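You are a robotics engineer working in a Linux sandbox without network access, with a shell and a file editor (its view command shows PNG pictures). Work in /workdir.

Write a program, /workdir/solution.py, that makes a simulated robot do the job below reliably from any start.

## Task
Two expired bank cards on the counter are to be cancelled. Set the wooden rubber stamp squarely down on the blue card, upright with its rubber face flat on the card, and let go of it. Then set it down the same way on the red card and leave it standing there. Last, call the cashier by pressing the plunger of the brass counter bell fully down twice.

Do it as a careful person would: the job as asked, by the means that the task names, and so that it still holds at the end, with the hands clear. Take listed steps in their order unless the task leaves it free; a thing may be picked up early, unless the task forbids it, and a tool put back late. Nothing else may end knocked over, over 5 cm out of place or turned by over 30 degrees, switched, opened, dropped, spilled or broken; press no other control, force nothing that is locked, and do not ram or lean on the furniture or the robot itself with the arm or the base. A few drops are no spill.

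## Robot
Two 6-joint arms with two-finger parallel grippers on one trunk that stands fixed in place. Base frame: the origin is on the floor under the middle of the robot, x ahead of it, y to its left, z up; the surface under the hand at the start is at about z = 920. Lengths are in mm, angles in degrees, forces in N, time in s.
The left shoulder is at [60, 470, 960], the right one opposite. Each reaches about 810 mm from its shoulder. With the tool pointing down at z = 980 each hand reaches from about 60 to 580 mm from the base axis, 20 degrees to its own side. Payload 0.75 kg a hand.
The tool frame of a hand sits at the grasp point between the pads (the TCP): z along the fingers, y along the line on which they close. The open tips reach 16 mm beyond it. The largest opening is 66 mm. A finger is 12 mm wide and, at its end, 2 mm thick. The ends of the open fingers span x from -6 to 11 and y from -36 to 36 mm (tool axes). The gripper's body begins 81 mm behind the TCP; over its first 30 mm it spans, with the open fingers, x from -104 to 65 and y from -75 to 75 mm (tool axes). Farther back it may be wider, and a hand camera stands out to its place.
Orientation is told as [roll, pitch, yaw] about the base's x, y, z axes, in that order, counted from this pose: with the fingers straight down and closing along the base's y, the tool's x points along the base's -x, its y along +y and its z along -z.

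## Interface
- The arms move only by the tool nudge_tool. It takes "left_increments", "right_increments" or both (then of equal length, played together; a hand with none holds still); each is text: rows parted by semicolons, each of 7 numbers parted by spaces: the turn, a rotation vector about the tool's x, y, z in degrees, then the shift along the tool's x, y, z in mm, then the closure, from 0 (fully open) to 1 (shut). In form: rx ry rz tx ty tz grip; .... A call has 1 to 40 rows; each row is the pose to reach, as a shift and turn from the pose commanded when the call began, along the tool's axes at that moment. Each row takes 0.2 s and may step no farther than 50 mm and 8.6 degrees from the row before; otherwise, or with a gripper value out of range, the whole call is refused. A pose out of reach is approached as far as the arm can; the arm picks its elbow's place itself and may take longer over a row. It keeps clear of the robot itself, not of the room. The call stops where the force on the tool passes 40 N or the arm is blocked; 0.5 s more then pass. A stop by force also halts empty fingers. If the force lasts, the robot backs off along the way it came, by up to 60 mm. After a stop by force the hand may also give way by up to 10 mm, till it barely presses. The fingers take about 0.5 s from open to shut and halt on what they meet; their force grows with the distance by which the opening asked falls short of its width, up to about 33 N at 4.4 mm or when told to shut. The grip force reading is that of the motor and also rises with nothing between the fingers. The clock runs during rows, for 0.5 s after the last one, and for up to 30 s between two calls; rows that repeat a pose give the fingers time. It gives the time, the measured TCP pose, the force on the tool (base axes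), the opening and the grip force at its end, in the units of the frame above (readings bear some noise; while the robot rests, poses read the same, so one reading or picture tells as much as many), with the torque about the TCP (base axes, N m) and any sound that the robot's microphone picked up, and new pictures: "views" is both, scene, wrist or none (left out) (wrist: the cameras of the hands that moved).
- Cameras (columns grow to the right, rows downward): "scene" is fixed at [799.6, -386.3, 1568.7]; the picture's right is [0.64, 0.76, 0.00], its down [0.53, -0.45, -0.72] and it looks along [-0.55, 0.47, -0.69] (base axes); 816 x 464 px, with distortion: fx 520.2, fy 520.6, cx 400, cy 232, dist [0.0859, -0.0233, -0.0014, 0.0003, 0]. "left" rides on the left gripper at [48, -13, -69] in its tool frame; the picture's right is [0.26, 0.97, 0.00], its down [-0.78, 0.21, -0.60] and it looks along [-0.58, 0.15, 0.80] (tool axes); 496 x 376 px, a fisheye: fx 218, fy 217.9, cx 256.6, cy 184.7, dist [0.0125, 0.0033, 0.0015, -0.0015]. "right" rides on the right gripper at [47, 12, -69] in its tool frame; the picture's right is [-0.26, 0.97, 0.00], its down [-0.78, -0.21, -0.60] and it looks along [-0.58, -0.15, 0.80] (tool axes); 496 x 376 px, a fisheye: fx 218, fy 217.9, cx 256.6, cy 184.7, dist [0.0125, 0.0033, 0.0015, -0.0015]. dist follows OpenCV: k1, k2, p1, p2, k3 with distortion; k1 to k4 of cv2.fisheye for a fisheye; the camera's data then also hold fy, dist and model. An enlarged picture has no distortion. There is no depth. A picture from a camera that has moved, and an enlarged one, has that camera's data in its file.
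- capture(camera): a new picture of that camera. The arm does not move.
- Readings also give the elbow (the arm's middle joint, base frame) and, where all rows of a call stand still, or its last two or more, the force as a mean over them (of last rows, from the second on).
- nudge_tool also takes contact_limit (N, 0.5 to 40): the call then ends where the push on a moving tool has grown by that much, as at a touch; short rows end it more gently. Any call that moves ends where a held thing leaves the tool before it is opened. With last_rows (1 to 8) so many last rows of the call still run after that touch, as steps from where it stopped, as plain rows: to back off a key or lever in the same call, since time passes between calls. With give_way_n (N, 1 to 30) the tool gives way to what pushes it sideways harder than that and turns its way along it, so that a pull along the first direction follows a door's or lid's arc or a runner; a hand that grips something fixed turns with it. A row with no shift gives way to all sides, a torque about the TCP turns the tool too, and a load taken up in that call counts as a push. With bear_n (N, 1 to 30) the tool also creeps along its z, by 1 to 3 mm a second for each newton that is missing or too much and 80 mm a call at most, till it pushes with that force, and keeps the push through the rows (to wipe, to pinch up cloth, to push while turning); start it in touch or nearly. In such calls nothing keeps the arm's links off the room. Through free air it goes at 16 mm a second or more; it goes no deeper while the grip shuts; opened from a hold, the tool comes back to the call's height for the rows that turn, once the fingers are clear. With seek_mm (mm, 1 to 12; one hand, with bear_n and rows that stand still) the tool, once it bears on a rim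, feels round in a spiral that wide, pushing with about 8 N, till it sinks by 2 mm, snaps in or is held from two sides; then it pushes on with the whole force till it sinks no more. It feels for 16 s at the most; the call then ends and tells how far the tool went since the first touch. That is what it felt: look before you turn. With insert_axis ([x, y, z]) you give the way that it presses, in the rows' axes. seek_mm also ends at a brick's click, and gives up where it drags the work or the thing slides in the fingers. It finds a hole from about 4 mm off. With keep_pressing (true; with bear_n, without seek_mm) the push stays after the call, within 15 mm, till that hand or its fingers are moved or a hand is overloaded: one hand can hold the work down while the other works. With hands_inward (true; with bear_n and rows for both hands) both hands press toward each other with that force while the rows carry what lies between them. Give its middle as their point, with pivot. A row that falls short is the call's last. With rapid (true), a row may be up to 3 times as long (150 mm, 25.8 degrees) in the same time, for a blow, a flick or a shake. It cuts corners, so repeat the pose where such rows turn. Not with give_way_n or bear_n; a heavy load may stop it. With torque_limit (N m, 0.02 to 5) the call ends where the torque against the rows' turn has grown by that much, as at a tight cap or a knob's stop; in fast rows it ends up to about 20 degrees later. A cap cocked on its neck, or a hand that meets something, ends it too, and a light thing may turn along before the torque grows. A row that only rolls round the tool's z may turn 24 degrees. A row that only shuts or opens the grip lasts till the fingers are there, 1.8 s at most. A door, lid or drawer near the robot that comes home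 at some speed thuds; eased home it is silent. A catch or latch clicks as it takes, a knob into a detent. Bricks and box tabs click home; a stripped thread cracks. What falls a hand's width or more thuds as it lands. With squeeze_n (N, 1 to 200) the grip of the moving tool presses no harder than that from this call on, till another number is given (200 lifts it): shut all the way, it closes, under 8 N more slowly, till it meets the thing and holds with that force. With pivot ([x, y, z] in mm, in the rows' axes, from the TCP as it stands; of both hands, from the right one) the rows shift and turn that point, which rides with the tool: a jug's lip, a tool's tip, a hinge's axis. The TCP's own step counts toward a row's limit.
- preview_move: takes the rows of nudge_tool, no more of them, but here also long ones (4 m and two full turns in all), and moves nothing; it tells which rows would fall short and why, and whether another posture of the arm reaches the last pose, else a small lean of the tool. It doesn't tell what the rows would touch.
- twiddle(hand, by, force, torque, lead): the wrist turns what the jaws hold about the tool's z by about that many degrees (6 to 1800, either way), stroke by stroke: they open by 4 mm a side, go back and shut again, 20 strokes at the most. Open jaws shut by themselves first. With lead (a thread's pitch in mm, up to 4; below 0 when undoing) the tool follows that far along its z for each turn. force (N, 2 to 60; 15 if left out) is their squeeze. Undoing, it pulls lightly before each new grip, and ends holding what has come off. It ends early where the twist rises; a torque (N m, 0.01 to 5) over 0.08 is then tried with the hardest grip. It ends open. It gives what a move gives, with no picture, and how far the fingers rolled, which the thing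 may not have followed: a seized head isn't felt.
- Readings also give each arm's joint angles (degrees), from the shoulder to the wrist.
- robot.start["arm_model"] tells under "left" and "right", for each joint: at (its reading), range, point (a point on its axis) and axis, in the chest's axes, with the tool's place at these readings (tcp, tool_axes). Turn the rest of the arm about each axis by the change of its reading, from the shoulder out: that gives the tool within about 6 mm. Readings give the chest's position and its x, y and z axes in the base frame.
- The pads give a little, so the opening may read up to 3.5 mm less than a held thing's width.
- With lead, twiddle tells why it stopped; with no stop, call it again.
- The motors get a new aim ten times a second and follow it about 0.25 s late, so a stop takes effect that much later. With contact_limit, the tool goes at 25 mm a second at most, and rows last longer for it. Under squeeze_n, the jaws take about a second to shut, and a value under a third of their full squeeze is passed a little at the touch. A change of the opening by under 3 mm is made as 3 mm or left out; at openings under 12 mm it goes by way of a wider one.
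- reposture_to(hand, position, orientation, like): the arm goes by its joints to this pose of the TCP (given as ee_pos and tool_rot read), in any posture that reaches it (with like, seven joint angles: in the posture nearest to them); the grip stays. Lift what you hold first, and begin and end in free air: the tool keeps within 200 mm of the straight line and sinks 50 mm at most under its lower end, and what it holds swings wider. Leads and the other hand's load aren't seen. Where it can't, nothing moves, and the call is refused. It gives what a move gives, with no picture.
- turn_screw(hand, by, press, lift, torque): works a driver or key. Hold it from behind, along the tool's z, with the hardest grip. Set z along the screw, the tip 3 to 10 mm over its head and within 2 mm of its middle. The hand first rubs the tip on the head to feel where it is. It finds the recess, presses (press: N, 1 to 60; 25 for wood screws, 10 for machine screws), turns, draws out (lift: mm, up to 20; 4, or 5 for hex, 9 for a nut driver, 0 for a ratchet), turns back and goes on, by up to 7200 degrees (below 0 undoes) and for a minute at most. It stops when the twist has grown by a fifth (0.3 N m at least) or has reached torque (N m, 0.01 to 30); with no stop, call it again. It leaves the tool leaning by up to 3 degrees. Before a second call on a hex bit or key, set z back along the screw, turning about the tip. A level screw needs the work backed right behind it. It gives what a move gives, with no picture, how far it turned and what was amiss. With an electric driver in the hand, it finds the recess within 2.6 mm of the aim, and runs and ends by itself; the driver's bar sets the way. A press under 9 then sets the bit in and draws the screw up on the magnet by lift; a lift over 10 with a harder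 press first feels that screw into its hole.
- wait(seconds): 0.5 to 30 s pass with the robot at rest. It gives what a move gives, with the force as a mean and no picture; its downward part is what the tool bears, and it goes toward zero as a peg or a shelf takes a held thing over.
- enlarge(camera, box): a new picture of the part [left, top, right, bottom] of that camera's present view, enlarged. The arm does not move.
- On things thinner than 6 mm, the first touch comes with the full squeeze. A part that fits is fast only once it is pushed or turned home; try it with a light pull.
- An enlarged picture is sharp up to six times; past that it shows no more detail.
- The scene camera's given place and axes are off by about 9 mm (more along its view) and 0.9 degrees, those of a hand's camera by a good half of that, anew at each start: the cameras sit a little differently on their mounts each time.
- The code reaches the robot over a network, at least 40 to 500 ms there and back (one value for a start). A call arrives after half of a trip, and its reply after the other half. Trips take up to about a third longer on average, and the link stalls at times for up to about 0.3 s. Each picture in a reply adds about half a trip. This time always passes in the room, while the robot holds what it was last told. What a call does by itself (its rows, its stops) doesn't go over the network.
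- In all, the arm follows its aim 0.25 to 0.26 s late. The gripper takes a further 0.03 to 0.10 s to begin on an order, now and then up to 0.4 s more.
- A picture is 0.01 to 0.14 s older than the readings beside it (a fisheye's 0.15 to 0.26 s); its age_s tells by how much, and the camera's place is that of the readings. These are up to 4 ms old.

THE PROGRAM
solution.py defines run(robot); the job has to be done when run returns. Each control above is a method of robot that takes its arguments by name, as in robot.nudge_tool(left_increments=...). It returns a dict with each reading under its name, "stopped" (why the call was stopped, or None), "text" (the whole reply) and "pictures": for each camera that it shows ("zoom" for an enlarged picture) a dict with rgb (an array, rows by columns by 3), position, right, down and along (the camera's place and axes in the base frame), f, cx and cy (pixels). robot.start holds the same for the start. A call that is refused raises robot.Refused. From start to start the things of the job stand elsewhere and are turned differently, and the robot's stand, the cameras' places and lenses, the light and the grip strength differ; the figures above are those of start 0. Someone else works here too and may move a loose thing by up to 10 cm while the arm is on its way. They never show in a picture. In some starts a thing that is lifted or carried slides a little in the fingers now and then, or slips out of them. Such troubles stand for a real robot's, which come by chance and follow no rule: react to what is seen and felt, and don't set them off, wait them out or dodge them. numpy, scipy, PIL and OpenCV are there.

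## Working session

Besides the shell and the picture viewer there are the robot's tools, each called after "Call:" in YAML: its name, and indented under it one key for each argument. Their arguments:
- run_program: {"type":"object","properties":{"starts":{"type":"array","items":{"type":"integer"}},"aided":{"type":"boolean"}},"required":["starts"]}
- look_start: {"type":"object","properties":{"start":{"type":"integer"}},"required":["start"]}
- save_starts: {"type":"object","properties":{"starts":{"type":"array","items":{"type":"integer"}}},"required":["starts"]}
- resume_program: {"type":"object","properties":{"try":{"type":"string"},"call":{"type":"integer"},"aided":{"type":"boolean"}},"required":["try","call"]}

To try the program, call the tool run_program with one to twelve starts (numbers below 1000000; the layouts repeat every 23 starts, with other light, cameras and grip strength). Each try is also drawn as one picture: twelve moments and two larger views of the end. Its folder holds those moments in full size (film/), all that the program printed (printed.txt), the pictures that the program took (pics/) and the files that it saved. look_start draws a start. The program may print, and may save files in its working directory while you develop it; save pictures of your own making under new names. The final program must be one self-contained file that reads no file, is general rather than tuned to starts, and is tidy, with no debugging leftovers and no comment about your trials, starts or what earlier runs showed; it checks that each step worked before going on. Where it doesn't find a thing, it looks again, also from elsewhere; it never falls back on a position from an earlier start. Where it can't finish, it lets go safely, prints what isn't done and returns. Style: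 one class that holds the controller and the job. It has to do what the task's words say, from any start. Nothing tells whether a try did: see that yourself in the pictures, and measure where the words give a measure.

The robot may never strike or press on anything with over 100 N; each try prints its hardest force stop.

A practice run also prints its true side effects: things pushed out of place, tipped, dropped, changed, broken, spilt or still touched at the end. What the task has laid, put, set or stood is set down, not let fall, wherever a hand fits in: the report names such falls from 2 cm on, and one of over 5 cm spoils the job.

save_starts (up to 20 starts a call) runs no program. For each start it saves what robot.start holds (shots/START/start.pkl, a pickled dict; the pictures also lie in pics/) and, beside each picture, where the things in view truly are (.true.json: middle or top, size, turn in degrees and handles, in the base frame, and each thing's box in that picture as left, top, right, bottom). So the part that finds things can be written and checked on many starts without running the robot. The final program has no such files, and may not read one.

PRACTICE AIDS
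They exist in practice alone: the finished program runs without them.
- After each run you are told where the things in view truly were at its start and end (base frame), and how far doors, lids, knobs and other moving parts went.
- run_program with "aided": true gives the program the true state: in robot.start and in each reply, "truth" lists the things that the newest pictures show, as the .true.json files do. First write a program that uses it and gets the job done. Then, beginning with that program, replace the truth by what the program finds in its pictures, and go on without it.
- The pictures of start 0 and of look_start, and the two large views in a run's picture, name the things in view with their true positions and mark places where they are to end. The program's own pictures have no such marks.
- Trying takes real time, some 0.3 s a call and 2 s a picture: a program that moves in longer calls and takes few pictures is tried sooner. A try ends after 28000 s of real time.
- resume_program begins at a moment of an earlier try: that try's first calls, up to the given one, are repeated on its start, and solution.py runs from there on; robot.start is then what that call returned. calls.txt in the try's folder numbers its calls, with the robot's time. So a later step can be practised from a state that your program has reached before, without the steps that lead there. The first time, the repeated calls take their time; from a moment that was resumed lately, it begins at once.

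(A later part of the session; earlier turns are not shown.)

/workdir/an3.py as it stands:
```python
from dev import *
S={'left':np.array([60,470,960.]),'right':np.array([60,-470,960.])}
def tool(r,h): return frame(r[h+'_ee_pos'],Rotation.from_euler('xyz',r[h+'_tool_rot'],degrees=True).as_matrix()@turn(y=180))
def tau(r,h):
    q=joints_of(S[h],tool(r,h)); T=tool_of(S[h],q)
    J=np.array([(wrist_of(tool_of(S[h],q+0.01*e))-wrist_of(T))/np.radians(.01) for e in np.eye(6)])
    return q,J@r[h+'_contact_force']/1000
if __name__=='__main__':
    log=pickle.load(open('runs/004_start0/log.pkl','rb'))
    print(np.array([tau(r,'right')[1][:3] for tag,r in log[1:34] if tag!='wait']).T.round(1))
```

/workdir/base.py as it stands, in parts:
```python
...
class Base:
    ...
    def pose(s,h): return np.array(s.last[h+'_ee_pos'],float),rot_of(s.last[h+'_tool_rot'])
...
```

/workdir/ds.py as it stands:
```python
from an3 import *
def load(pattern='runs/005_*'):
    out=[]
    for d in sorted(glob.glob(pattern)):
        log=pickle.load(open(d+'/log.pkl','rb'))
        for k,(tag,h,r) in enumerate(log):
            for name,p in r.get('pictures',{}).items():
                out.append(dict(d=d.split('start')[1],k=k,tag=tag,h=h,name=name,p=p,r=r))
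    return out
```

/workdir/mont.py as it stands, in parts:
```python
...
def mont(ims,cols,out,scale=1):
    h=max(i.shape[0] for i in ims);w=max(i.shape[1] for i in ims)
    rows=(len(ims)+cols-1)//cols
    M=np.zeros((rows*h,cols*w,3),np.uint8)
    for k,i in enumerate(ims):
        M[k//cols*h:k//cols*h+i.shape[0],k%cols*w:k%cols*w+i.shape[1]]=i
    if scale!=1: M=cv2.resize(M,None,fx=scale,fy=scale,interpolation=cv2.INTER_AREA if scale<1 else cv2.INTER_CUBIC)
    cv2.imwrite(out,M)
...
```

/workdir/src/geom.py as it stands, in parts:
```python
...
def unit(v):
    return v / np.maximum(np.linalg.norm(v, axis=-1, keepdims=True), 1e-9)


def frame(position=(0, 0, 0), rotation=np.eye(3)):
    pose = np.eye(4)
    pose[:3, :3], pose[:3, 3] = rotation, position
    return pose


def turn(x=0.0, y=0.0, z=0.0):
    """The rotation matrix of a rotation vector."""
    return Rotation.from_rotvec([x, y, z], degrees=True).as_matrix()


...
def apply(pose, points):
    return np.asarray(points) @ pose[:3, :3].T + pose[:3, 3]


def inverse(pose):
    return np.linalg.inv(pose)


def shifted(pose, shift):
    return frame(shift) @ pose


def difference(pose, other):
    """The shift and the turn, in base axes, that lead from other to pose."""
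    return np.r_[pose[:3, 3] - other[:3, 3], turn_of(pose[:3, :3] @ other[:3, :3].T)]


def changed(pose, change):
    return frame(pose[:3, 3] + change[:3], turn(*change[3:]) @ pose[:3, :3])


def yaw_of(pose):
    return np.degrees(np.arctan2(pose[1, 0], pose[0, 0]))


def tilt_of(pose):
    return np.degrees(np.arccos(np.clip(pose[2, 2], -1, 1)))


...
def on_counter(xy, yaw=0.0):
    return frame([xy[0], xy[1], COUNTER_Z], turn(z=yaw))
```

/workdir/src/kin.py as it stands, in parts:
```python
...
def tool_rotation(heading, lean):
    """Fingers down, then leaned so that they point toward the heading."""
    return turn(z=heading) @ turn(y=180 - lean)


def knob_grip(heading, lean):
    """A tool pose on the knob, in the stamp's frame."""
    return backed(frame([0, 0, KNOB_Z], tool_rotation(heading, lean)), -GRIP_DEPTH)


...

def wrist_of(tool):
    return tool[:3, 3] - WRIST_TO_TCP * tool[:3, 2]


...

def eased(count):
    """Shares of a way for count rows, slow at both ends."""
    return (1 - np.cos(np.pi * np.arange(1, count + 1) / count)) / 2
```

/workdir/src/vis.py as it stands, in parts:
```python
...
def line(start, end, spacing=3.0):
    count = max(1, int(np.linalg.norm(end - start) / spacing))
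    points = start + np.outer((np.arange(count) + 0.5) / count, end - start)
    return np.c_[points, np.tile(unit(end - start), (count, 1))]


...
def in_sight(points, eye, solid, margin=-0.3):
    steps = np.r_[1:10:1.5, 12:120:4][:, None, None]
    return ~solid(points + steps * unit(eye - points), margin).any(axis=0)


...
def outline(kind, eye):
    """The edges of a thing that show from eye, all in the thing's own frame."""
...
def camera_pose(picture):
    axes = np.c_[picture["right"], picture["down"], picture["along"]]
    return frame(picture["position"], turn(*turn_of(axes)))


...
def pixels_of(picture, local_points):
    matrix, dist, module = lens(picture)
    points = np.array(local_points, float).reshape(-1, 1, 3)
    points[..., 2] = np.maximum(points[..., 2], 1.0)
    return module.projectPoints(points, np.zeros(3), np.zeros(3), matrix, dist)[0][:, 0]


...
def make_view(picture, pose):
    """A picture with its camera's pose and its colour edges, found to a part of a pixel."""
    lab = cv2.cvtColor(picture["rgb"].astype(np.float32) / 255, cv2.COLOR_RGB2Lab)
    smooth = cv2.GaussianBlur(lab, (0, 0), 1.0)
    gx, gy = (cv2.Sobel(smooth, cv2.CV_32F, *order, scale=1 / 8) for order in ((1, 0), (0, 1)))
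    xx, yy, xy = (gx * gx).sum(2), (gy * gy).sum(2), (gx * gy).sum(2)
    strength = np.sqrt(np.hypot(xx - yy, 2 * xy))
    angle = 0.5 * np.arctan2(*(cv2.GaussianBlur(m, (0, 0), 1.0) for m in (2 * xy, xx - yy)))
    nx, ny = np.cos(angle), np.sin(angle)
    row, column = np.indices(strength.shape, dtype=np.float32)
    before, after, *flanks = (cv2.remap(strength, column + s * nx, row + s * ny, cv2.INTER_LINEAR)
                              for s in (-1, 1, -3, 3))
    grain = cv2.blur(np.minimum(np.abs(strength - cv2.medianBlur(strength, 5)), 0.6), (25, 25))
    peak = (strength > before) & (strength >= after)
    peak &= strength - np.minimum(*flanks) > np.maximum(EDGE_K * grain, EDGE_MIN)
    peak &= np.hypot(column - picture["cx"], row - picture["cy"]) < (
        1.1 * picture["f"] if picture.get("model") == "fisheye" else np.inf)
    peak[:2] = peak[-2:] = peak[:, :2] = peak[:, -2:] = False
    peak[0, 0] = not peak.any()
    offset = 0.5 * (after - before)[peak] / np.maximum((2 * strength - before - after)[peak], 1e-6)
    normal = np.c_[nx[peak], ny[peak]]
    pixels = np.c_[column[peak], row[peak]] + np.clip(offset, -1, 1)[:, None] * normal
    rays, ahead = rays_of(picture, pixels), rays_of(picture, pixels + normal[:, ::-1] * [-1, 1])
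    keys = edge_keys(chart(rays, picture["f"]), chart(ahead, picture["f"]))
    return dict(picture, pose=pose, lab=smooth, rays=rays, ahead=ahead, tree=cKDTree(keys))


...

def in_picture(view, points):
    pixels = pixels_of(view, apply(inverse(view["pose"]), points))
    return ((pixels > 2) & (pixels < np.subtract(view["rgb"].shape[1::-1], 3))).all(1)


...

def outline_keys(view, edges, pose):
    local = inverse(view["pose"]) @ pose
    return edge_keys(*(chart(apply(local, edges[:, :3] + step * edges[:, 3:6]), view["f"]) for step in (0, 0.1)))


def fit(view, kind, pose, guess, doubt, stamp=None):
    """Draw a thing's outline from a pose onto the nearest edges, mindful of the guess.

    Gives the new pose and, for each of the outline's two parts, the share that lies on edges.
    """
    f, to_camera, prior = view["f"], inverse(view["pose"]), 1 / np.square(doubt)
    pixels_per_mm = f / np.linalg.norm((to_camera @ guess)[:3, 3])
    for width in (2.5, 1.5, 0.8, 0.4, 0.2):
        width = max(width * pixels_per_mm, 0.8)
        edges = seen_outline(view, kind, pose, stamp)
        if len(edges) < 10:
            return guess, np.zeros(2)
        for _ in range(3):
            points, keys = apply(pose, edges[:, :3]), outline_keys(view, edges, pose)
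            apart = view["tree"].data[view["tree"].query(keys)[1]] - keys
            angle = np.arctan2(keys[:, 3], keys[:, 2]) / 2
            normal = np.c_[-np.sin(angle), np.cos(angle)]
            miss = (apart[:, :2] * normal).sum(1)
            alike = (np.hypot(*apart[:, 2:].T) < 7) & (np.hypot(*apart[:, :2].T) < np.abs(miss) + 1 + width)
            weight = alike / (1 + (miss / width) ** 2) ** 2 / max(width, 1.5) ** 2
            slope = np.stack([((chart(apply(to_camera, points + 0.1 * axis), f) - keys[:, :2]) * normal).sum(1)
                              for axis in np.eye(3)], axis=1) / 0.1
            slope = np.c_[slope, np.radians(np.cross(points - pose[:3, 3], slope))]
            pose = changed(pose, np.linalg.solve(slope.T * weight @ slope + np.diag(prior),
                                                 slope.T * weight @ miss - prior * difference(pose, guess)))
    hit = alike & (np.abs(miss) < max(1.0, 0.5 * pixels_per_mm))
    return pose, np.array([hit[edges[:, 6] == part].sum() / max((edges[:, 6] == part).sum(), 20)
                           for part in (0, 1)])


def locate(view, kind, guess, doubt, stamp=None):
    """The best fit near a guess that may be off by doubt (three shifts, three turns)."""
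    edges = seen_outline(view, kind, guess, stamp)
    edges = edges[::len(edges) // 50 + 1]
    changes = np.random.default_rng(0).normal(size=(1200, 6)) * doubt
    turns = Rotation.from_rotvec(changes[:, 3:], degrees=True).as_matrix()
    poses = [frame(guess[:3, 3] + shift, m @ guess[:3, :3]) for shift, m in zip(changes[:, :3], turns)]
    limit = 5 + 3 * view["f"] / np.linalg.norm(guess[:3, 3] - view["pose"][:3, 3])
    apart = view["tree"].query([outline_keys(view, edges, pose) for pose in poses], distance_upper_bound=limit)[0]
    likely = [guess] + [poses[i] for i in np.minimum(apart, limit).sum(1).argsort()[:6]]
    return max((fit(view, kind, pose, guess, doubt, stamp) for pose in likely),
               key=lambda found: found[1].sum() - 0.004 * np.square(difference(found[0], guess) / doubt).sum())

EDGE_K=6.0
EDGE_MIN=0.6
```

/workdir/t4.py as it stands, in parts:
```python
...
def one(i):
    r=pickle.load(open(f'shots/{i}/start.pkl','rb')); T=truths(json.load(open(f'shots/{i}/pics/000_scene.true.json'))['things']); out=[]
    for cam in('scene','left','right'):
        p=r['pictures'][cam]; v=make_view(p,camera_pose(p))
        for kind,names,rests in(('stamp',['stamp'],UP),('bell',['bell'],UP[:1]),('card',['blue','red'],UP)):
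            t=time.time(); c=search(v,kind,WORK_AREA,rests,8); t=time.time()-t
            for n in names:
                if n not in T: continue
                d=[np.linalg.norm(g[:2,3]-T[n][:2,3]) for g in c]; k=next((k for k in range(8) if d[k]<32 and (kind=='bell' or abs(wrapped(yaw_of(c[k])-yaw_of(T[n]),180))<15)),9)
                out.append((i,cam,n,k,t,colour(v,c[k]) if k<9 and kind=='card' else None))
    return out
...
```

View /workdir/v/a.png

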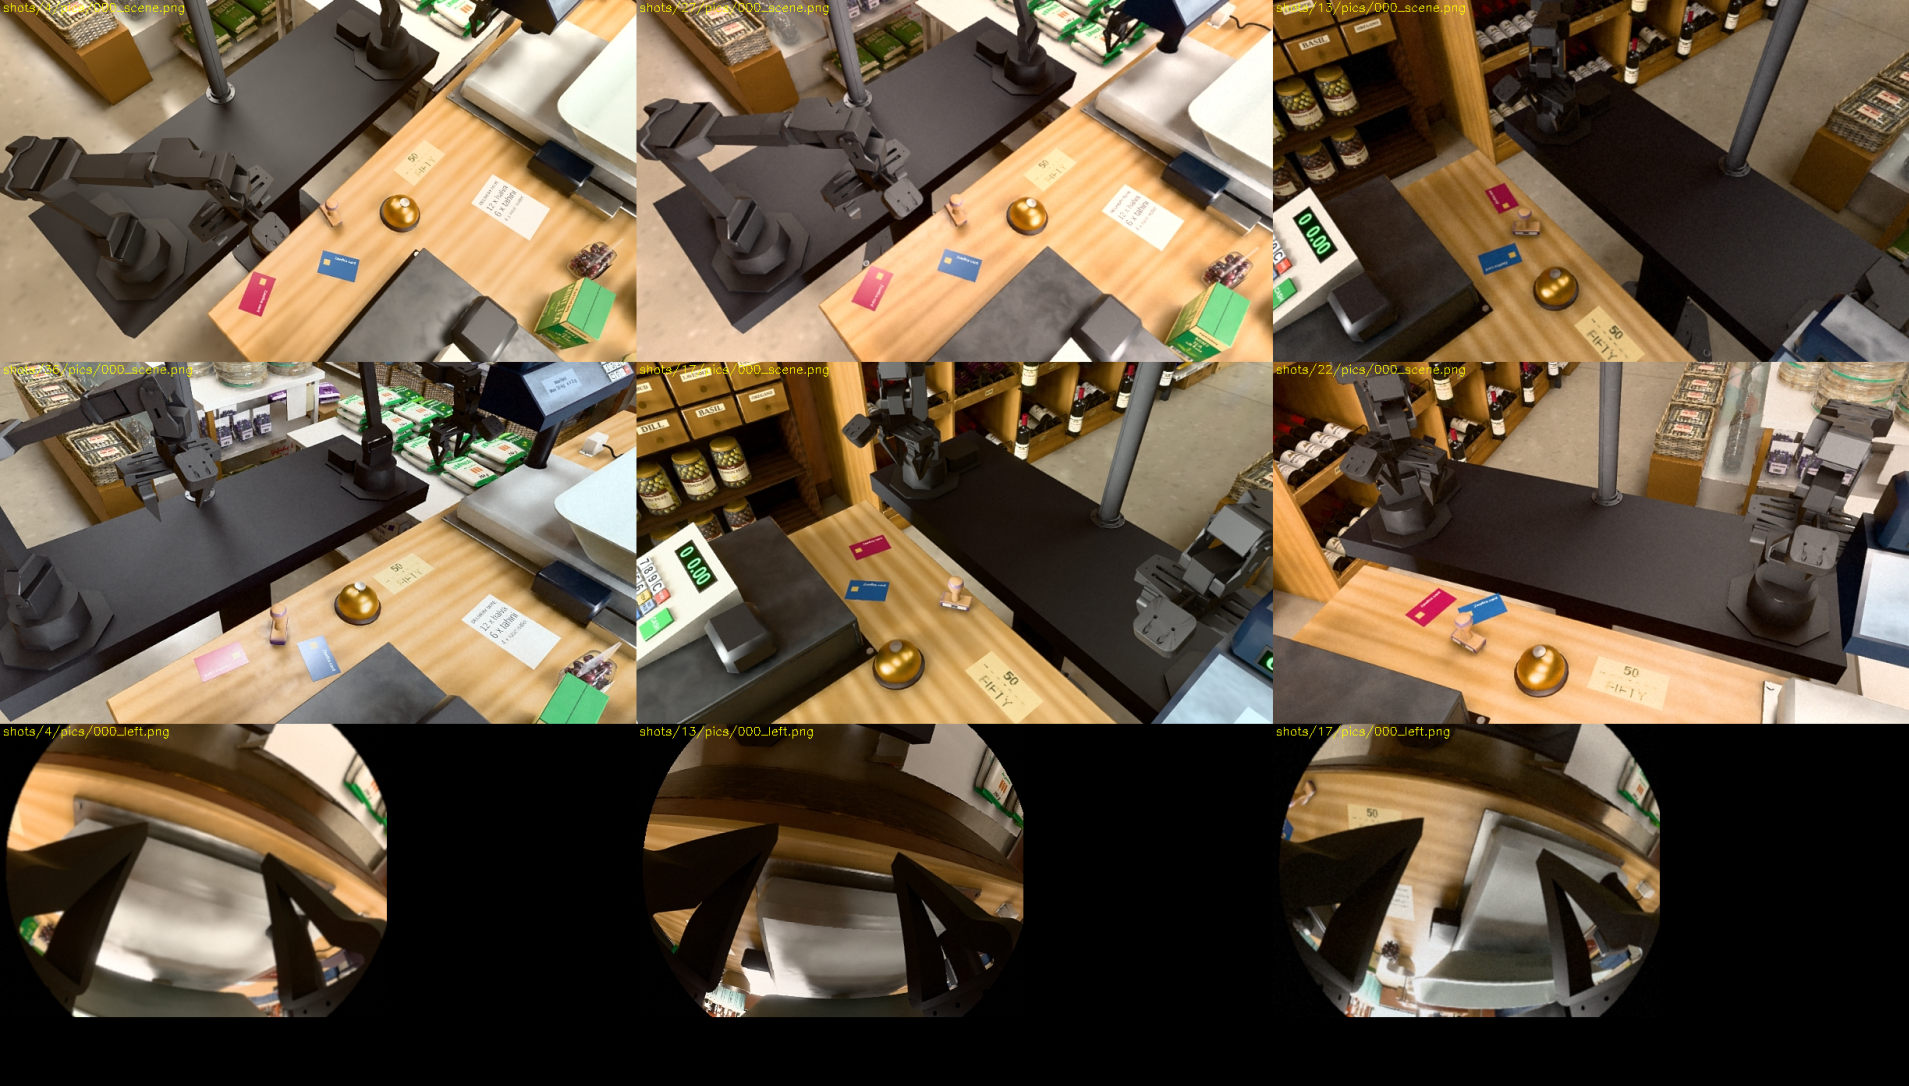

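```bash
cd /workdir && cat > t7.py <<'E'
from ds import *
ims=[]
box=np.array(eval(sys.argv[1]),float)
for i in range(40):
    r=pickle.load(open(f'shots/{i}/start.pkl','rb')); th=json.load(open(f'shots/{i}/pics/000_scene.true.json'))['things']
    n=[t['centre'] for t in th if t['name']=='banknote']
    if not n: continue
    n=np.r_[n[0][:2],0]; p=r['pictures']['scene']; M=inverse(camera_pose(p))
    C=np.array(list(itertools.product(*box)))+n; uv=pixels_of(p,apply(M,C))
    if ((uv>0)&(uv<[816,464])).all(1).sum()<3: continue
    im=p['rgb'][...,::-1].copy()
    for a in range(8):
        for b in(1,2,4):
            if not a&b: cv2.line(im,tuple(uv[a].astype(int)),tuple(uv[a|b].astype(int)),(0,255,0),1)
    cv2.putText(im,str(i),(400,20),0,.7,(0,255,255),2); ims.append(im[:,-450:] if uv[:,0].mean()>400 else im[:,:450])
print(len(ims)); mont(ims[:8],4,'v/a.png',1)
E
python3 t7.py "[[-90,40],[230,530],[1200,1350]]"
```

```text
0Traceback (most recent call last):
  File "/workdir/t7.py", line 16, in <module>
    print(len(ims)); mont(ims[:8],4,'v/a.png',1)
                     ~~~~^^^^^^^^^^^^^^^^^^^^^^^
  File "/workdir/mont.py", line 3, in mont
    h=max(i.shape[0] for i in ims);w=max(i.shape[1] for i in ims)
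ValueError: max() iterable argument is empty
```

View /workdir/v/a.png

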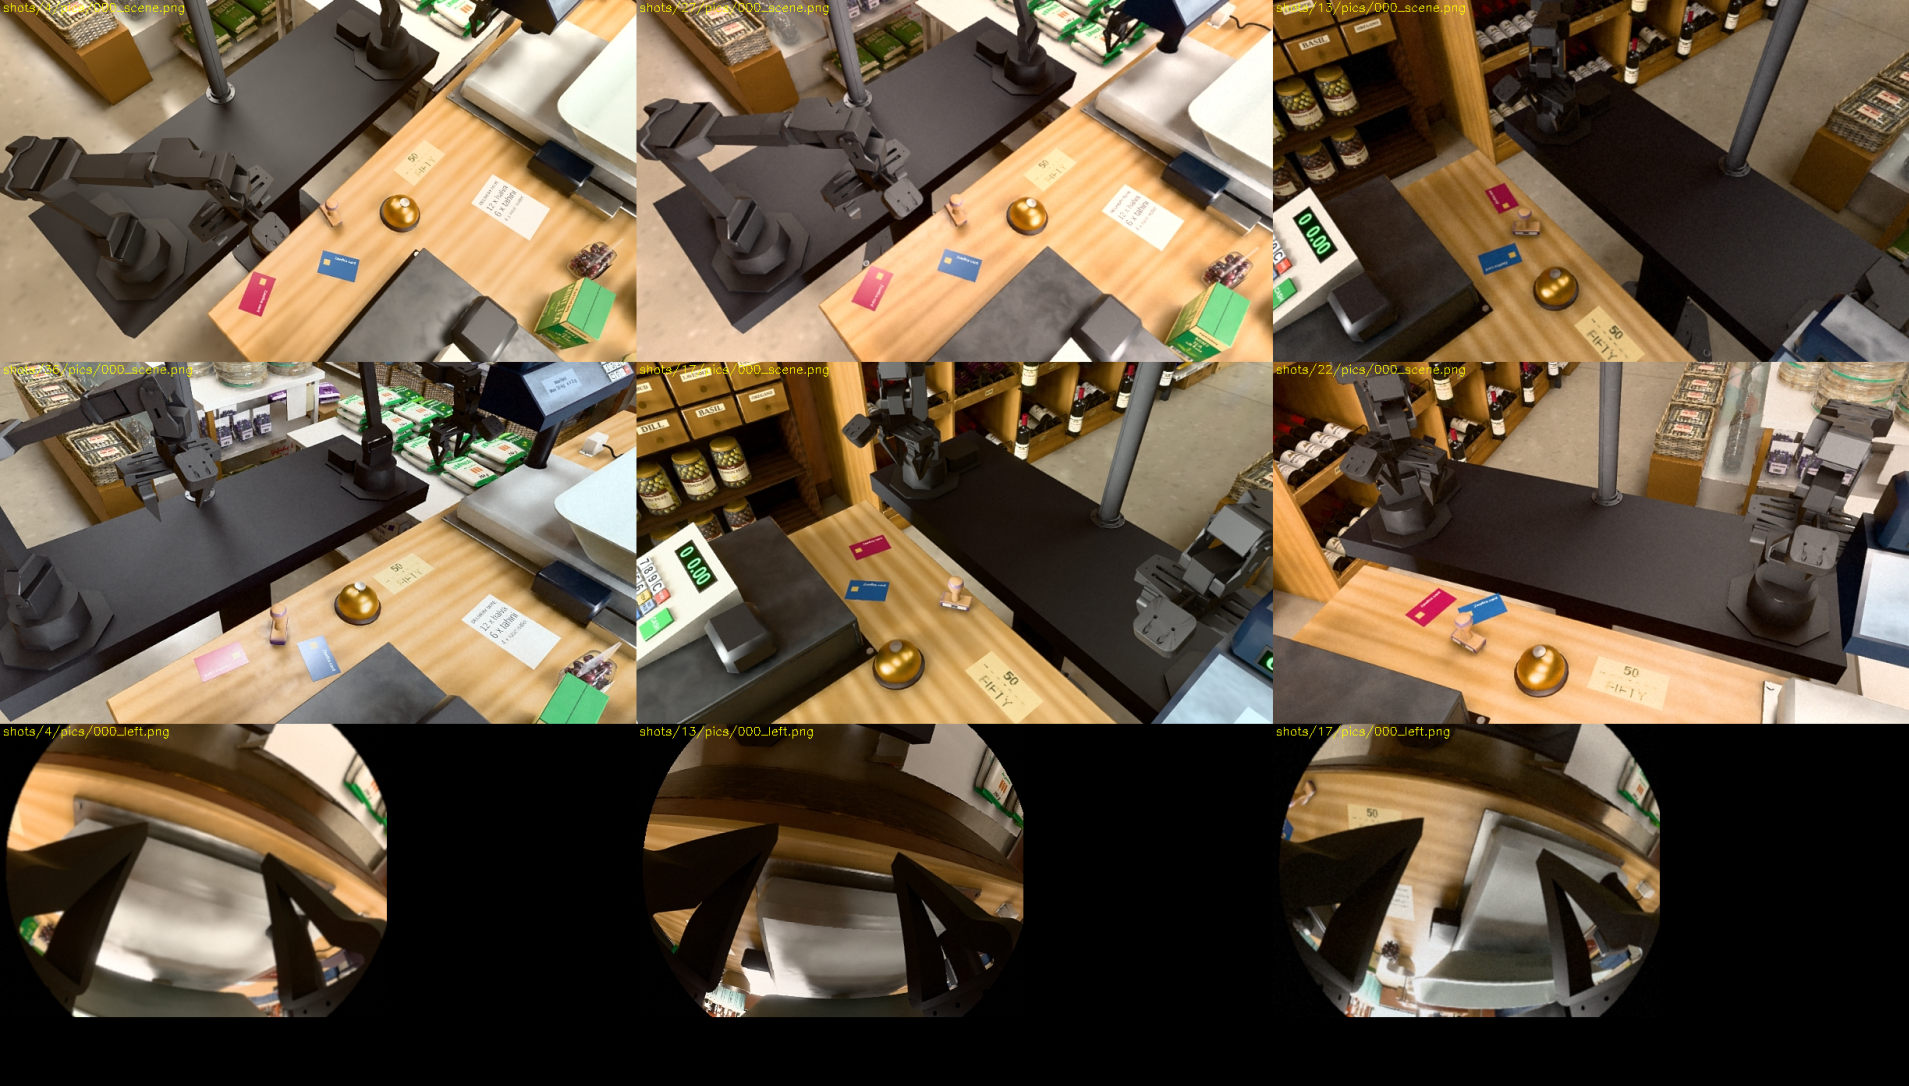

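```bash
cd /workdir && python3 -c "
import json;print([(t['name'],t['centre']) for t in json.load(open('shots/36/pics/000_scene.true.json'))['things']])"; sed -i "s/t\['name'\]=='banknote'/'note' in t['name'] and t['centre'][0]<520/" t7.py; python3 t7.py "[[-90,40],[230,530],[1200,1350]]"
```

```text
[('rubber stamp', [416.0, -144.0, 959.0]), ('bank card', [506.0, -120.0, 920.0]), ('bank card', [404.0, -263.0, 920.0]), ('bell plunger', [461.0, 20.0, 978.0]), ('price scale 1 key', [488.0, 669.0, 1263.0]), ('price scale 4 key', [471.0, 669.0, 1276.0]), ('price scale clear key', [505.0, 669.0, 1250.0]), ('fifty banknote', [450.0, 170.0, 921.0]), ('price scale 2 key', [488.0, 690.0, 1263.0]), ('price scale 5 key', [471.0, 690.0, 1276.0]), ('price scale 0 key', [505.0, 690.0, 1250.0]), ('price scale 3 key', [488.0, 712.0, 1263.0]), ('price scale 6 key', [471.0, 712.0, 1276.0]), ('price scale spice key', [505.0, 712.0, 1250.0]), ('price scale tare key', [488.0, 733.0, 1263.0]), ('price scale print key', [505.0, 733.0, 1250.0])]
14
```

View /workdir/v/a.png

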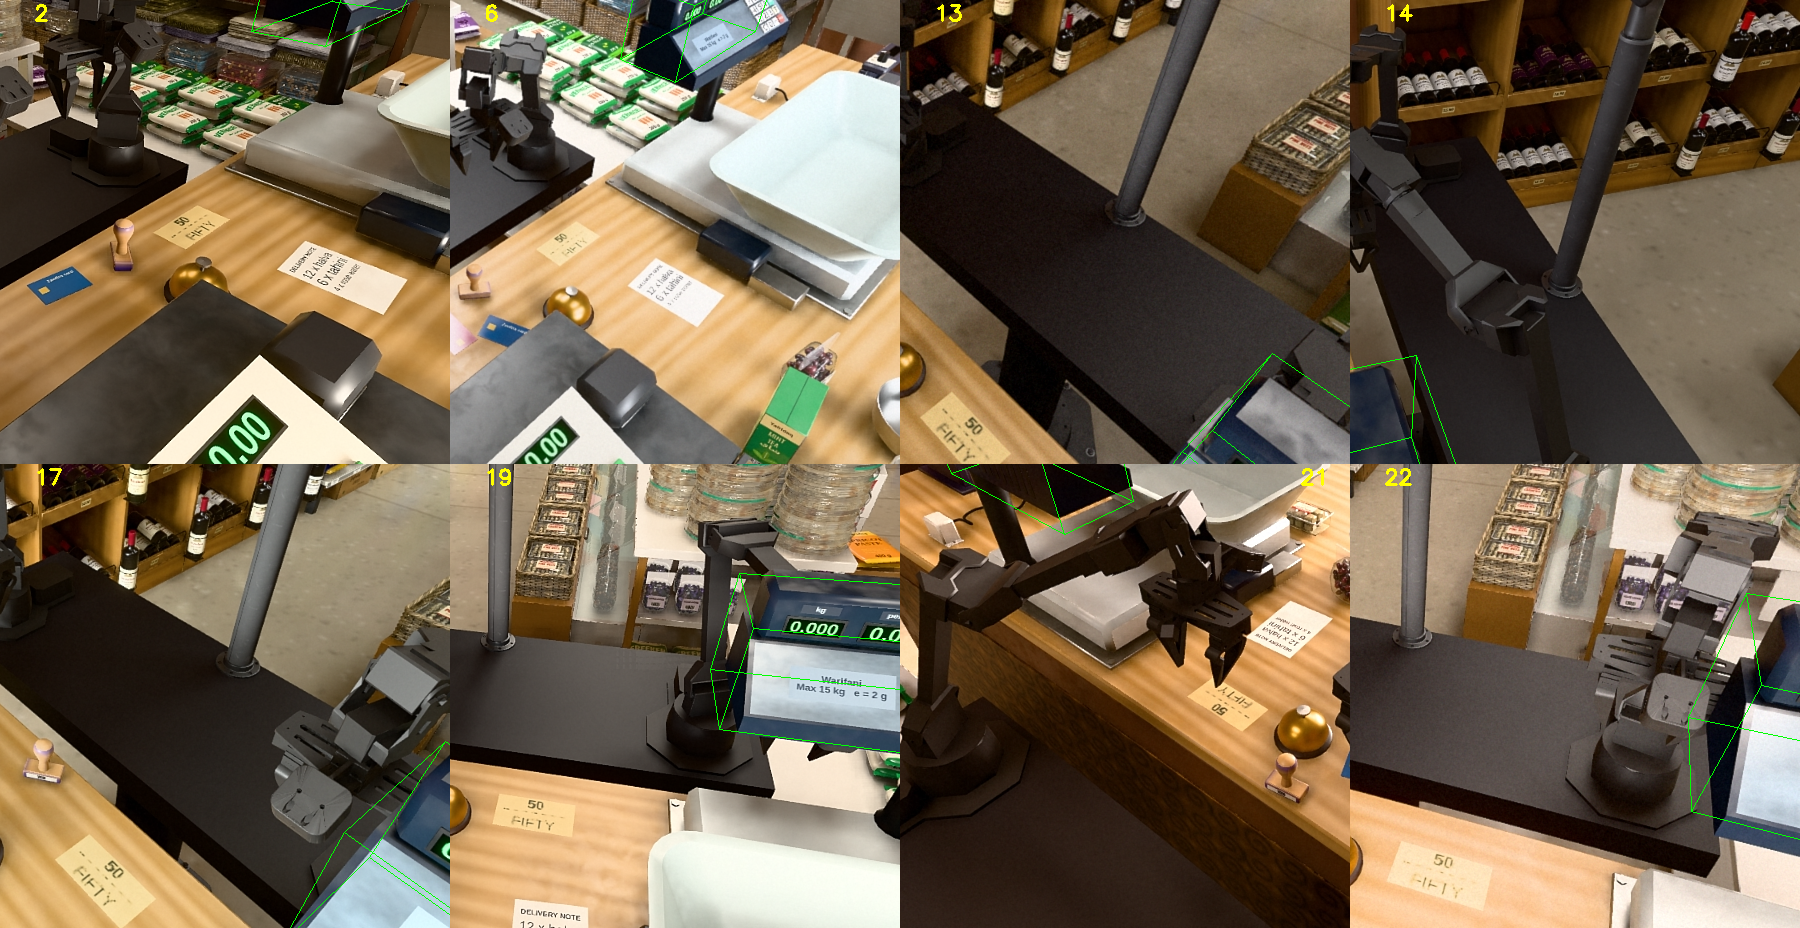

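```bash
cd /workdir && cat > src/head.py <<'E'
"""Stamp the blue card, then the red card, then ring the counter bell twice.

Things are found by fitting their outlines to the edges in a picture. The scene
camera gives the layout. The working hand's camera, calibrated on the fingers,
then measures each thing against them, so that the arm's own errors cancel.
Poses are 4 x 4 matrices; lengths are in mm and angles in degrees.
"""
import itertools

import cv2
import numpy as np
from scipy.spatial import cKDTree
from scipy.spatial.transform import Rotation

COUNTER_Z = 920.0
WORK_AREA = np.array([[250.0, -460.0], [640.0, 330.0]])

# The things. Each has its origin in the middle of its underside, and z up.
KIND = {"stamp": "stamp", "blue card": "card", "red card": "card", "bell": "bell"}
OTHER_CARD = {"blue card": "red card", "red card": "blue card"}
CARD_HALF = np.array([43.0, 27.2])
BLOCK_HALF = np.array([31.0, 15.1, 7.0])
BLOCK_Z, BLOCK_ROUNDING = 10.0, 2.9
KNOB_RADIUS, KNOB_Z = 15.85, 62.5
CAP_RADIUS, CAP_Z = 13.1, 71.5
NECK = np.array([[8.7, 17.0], [6.8, 35.8], [15.05, 57.0]])  # radius, z
FACE_POINTS = np.array([(x, y, 0) for x in (-31, -10, 10, 31) for y in (-15, 15)], float)
BELL_RINGS = np.array([[47.6, 5.3], [41.85, 15.7]])  # radius, z
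DOME_RADIUS, DOME_Z = 41.9, 11.6
PLUNGER_RADIUS, PLUNGER_TOP, PLUNGER_TRAVEL = 10.8, 64.2, 7.0

# The robot. Points of the hand are in the tool's frame, with the fingers open.
SIDE = {"left": 1, "right": -1}
UPPER_ARM, FOREARM, WRIST_TO_TCP = 305.8, 300.0, 199.7
REACH = 580.0
FULL_GAP = 66.0
FINGER_CORNERS = np.array([(9.5, 32.9, 16), (0.1, 32.9, 16), (-24.5, 39.7, -52), (3.7, 34.6, -1.1),
                           (-15.6, 40, -55.4), (11.6, 38.6, -41), (16, 40, -55.4), (9.5, 35.6, 16),
                           (19.5, 56.1, -32.3)])
FINGER_EDGES = ((0, 1), (1, 2), (3, 4), (3, 5), (4, 6), (7, 8))
SHUT_TIP = np.array([7.5, 0.0, 16.0])
HAND_POINTS = np.array(
    [(x, side * y, z) for side in (-1, 1) for z, y, xs in (
        (16, 35, (0, 10)), (0, 42, (-6, 13)), (-16, 49, (-12, 16)), (-32, 56, (-18, 20)),
        (-52, 64, (-25, 32))) for x in xs]
    + [(x, y, -81) for x in (-30, 15, 65) for y in (-75, -38, 0, 38, 75)]
    + [(x, y, z) for x, z in ((58, -60), (-65, -81), (-104, -81), (-130, -105)) for y in (-25, 0, 25)],
    float)

# The way of working.
CARRY_HEIGHT = 22.0
HOVER = 95.0
ROUGH = np.array([10.0, 10, 8, 3, 3, 4])  # how far a pose may be off: three shifts, three turns
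CLOSE = np.array([4.0, 4, 4, 2, 2, 2])
E
python3 - <<'E'
s=open('/workdir/src/geom.py').read()
s=s.replace("Rotation.from_rotvec([x, y, z], degrees=True).as_matrix()","cv2.Rodrigues(np.radians([x, y, z]))[0]")
s=s.rstrip()+'''


def lying(xy, heading):
    """The stamp on its side, with the knob toward the heading."""
    return on_counter(xy, heading) @ frame([0, 0, BLOCK_HALF[1]], np.eye(3)[[2, 0, 1]])


def at_rest(pose):
    """The pose on the counter that comes nearest to a measured one."""
    if tilt_of(pose) < 45:
        return on_counter(pose[:2, 3], yaw_of(pose))
    return lying(pose[:2, 3], np.degrees(np.arctan2(pose[1, 2], pose[0, 2])))


def both_ways(pose):
    return [pose, pose @ frame(rotation=turn(z=180))]


def distance(pose, other):
    """How far two poses are apart, seen from above."""
    return np.linalg.norm(pose[:2, 3] - other[:2, 3])

'''
open('/workdir/src/geom.py','w').write(s)

s=open('/workdir/src/vis.py').read()
s=s.replace("np.maximum(EDGE_K * grain, EDGE_MIN)","np.maximum(6 * grain, 0.6)")
s=s[:s.index("EDGE_K=6")].rstrip()+'''


def card_shown(view, pose, stamp=None):
    """Which card the colours at a pose tell of: "pale" where glare hides them, None for no card."""
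    spots = itertools.product(np.linspace(-0.9, 0.9, 16), np.linspace(-0.85, 0.85, 10), [0])
    points = apply(pose, np.array(list(spots)) * np.r_[CARD_HALF, 0])
    points = points[shown(view, points, stamp)]
    if len(points) < 10:
        return None
    column, row = np.rint(pixels_of(view, apply(inverse(view["pose"]), points))).astype(int).T
    red, yellow = np.percentile(view["lab"][row, column, 1], 85), np.percentile(view["lab"][row, column, 2], 15)
    if red > 25 and -0.7 * red < yellow < 0.8 * red:
        return "red card"
    if yellow < -max(12, red):
        return "blue card"
    return "pale" if yellow < 18 else None

'''
a=s.index("def in_picture(");b=s.index("def outline_keys")
s=s[:a]+'''def shown(view, points, stamp=None):
    """Which points lie within a view and are not hidden by the stamp at the given pose."""
    pixels = pixels_of(view, apply(inverse(view["pose"]), points))
    within = ((pixels > 2) & (pixels < np.subtract(view["rgb"].shape[1::-1], 3))).all(1)
    if stamp is None:
        return within
    return within & in_sight(apply(inverse(stamp), points), (inverse(stamp) @ view["pose"])[:3, 3], in_stamp, 1.5)


def seen_outline(view, kind, pose, stamp=None):
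    edges = outline(kind, (inverse(pose) @ view["pose"])[:3, 3])
    return edges[shown(view, apply(pose, edges[:, :3]), stamp)] if len(edges) else edges


'''+s[b:]
s=s.replace('''    edges = edges[::len(edges) // 50 + 1]
''','''    if len(edges) < 10:
        return guess, np.zeros(2)
    edges = edges[::len(edges) // 50 + 1]
''')
open('/workdir/src/vis.py','w').write(s)

s=open('/workdir/src/kin.py').read()
a=s.index("def knob_grip(");b=s.index("def wrist_of")
s=s[:a]+'''def tool_on(height, heading, lean, point):
    """The tool's pose, in a thing's frame, that puts a point of the hand on the thing's axis."""
    return frame([0, 0, height], tool_rotation(heading, lean)) @ frame(np.negative(point))


def backed(tool, way):
    return tool @ frame([0, 0, -way])


'''+s[b:]
a=s.index("def eased(")
s=s[:a]+'''def within_reach(shoulder, tool):
    """The pose, drawn in toward the shoulder as far as the arm needs."""
    wrist = wrist_of(tool) - shoulder
    excess = np.hypot(*wrist[:2]) - np.sqrt((REACH + 5) ** 2 - wrist[2] ** 2)
    return shifted(tool, np.r_[-unit(wrist[:2]) * max(excess, 0), 0])


def usual_lag(joints, ways):
    """By how much the soft joints trail their aim: by weight, and by friction the way they last went."""
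    load = max(np.cos(np.radians(joints[1])), -0.1)
    sag = np.array([0, 1.14 * load - 0.2, 0.3, 0, -0.8, 0])
    return sag + ways * np.array([0.12, 0.72 + 0.39 * load, 0.45, 0.18, 0.27, 0.15])


def eased(rows):
    """Shares of a way that takes so many rows at full speed, slow at both ends."""
    count = int(np.pi / 2 * rows) + 1
    return (1 - np.cos(np.pi * np.arange(1, count + 1) / count)) / 2


def in_rows(poses):
    """The poses after the first, with more put in where a step is too long for a row."""
    for start, end in zip(poses, poses[1:]):
        change = difference(end, start)
        count = int(max(np.linalg.norm(change[:3]) / 45, np.linalg.norm(change[3:]) / 8)) + 1
        yield from (changed(start, change * (i + 1) / count) for i in range(count))


def crowding(points, thing, solid):
    """A cost for coming near a thing; infinite for touching it."""
    local = apply(inverse(thing), points)
    near = [solid(local, margin).any() for margin in (4, 9, 14, 20)]
    return np.inf if near[0] else sum(near) ** 2

'''
open('/workdir/src/kin.py','w').write(s)
E
cat > an7.py <<'E'
exec(open('an6.py').read().split("for j in range(6):\n    R=")[0])
R=[r for r in rows if r[6][1]>2.5]
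q=np.array([r[3] for r in R]);y=np.array([r[4][1] for r in R]);w=np.array([r[5][1] for r in R]);c=np.cos(np.radians(q[:,1]))
for s in(1,-1):
    print(s,np.polyfit(c[w==s],y[w==s],1),[(round(a,1),y[m].mean().round(2).item(),int(m.sum())) for a in np.arange(-.4,1,.1).tolist() for m in[(w==s)&(abs(c-a)<.05)] if m.any()])
E
python3 an7.py
```

```text
1 [1.48 1.16] [(-0.4, 0.52, 28), (-0.1, 1.11, 1), (-0.0, 1.41, 1), (0.1, 1.36, 10), (0.2, 1.45, 5), (0.3, 1.7, 7), (0.4, 1.7, 10), (0.5, 1.99, 11), (0.6, 1.9, 8), (0.7, 2.23, 2)]
-1 [ 0.63 -0.69] [(0.1, -0.6, 1), (0.2, -0.96, 1), (0.3, -0.61, 5), (0.4, -0.37, 10), (0.5, -0.37, 14), (0.6, -0.25, 25), (0.7, -0.36, 8), (0.8, -0.41, 2)]
```

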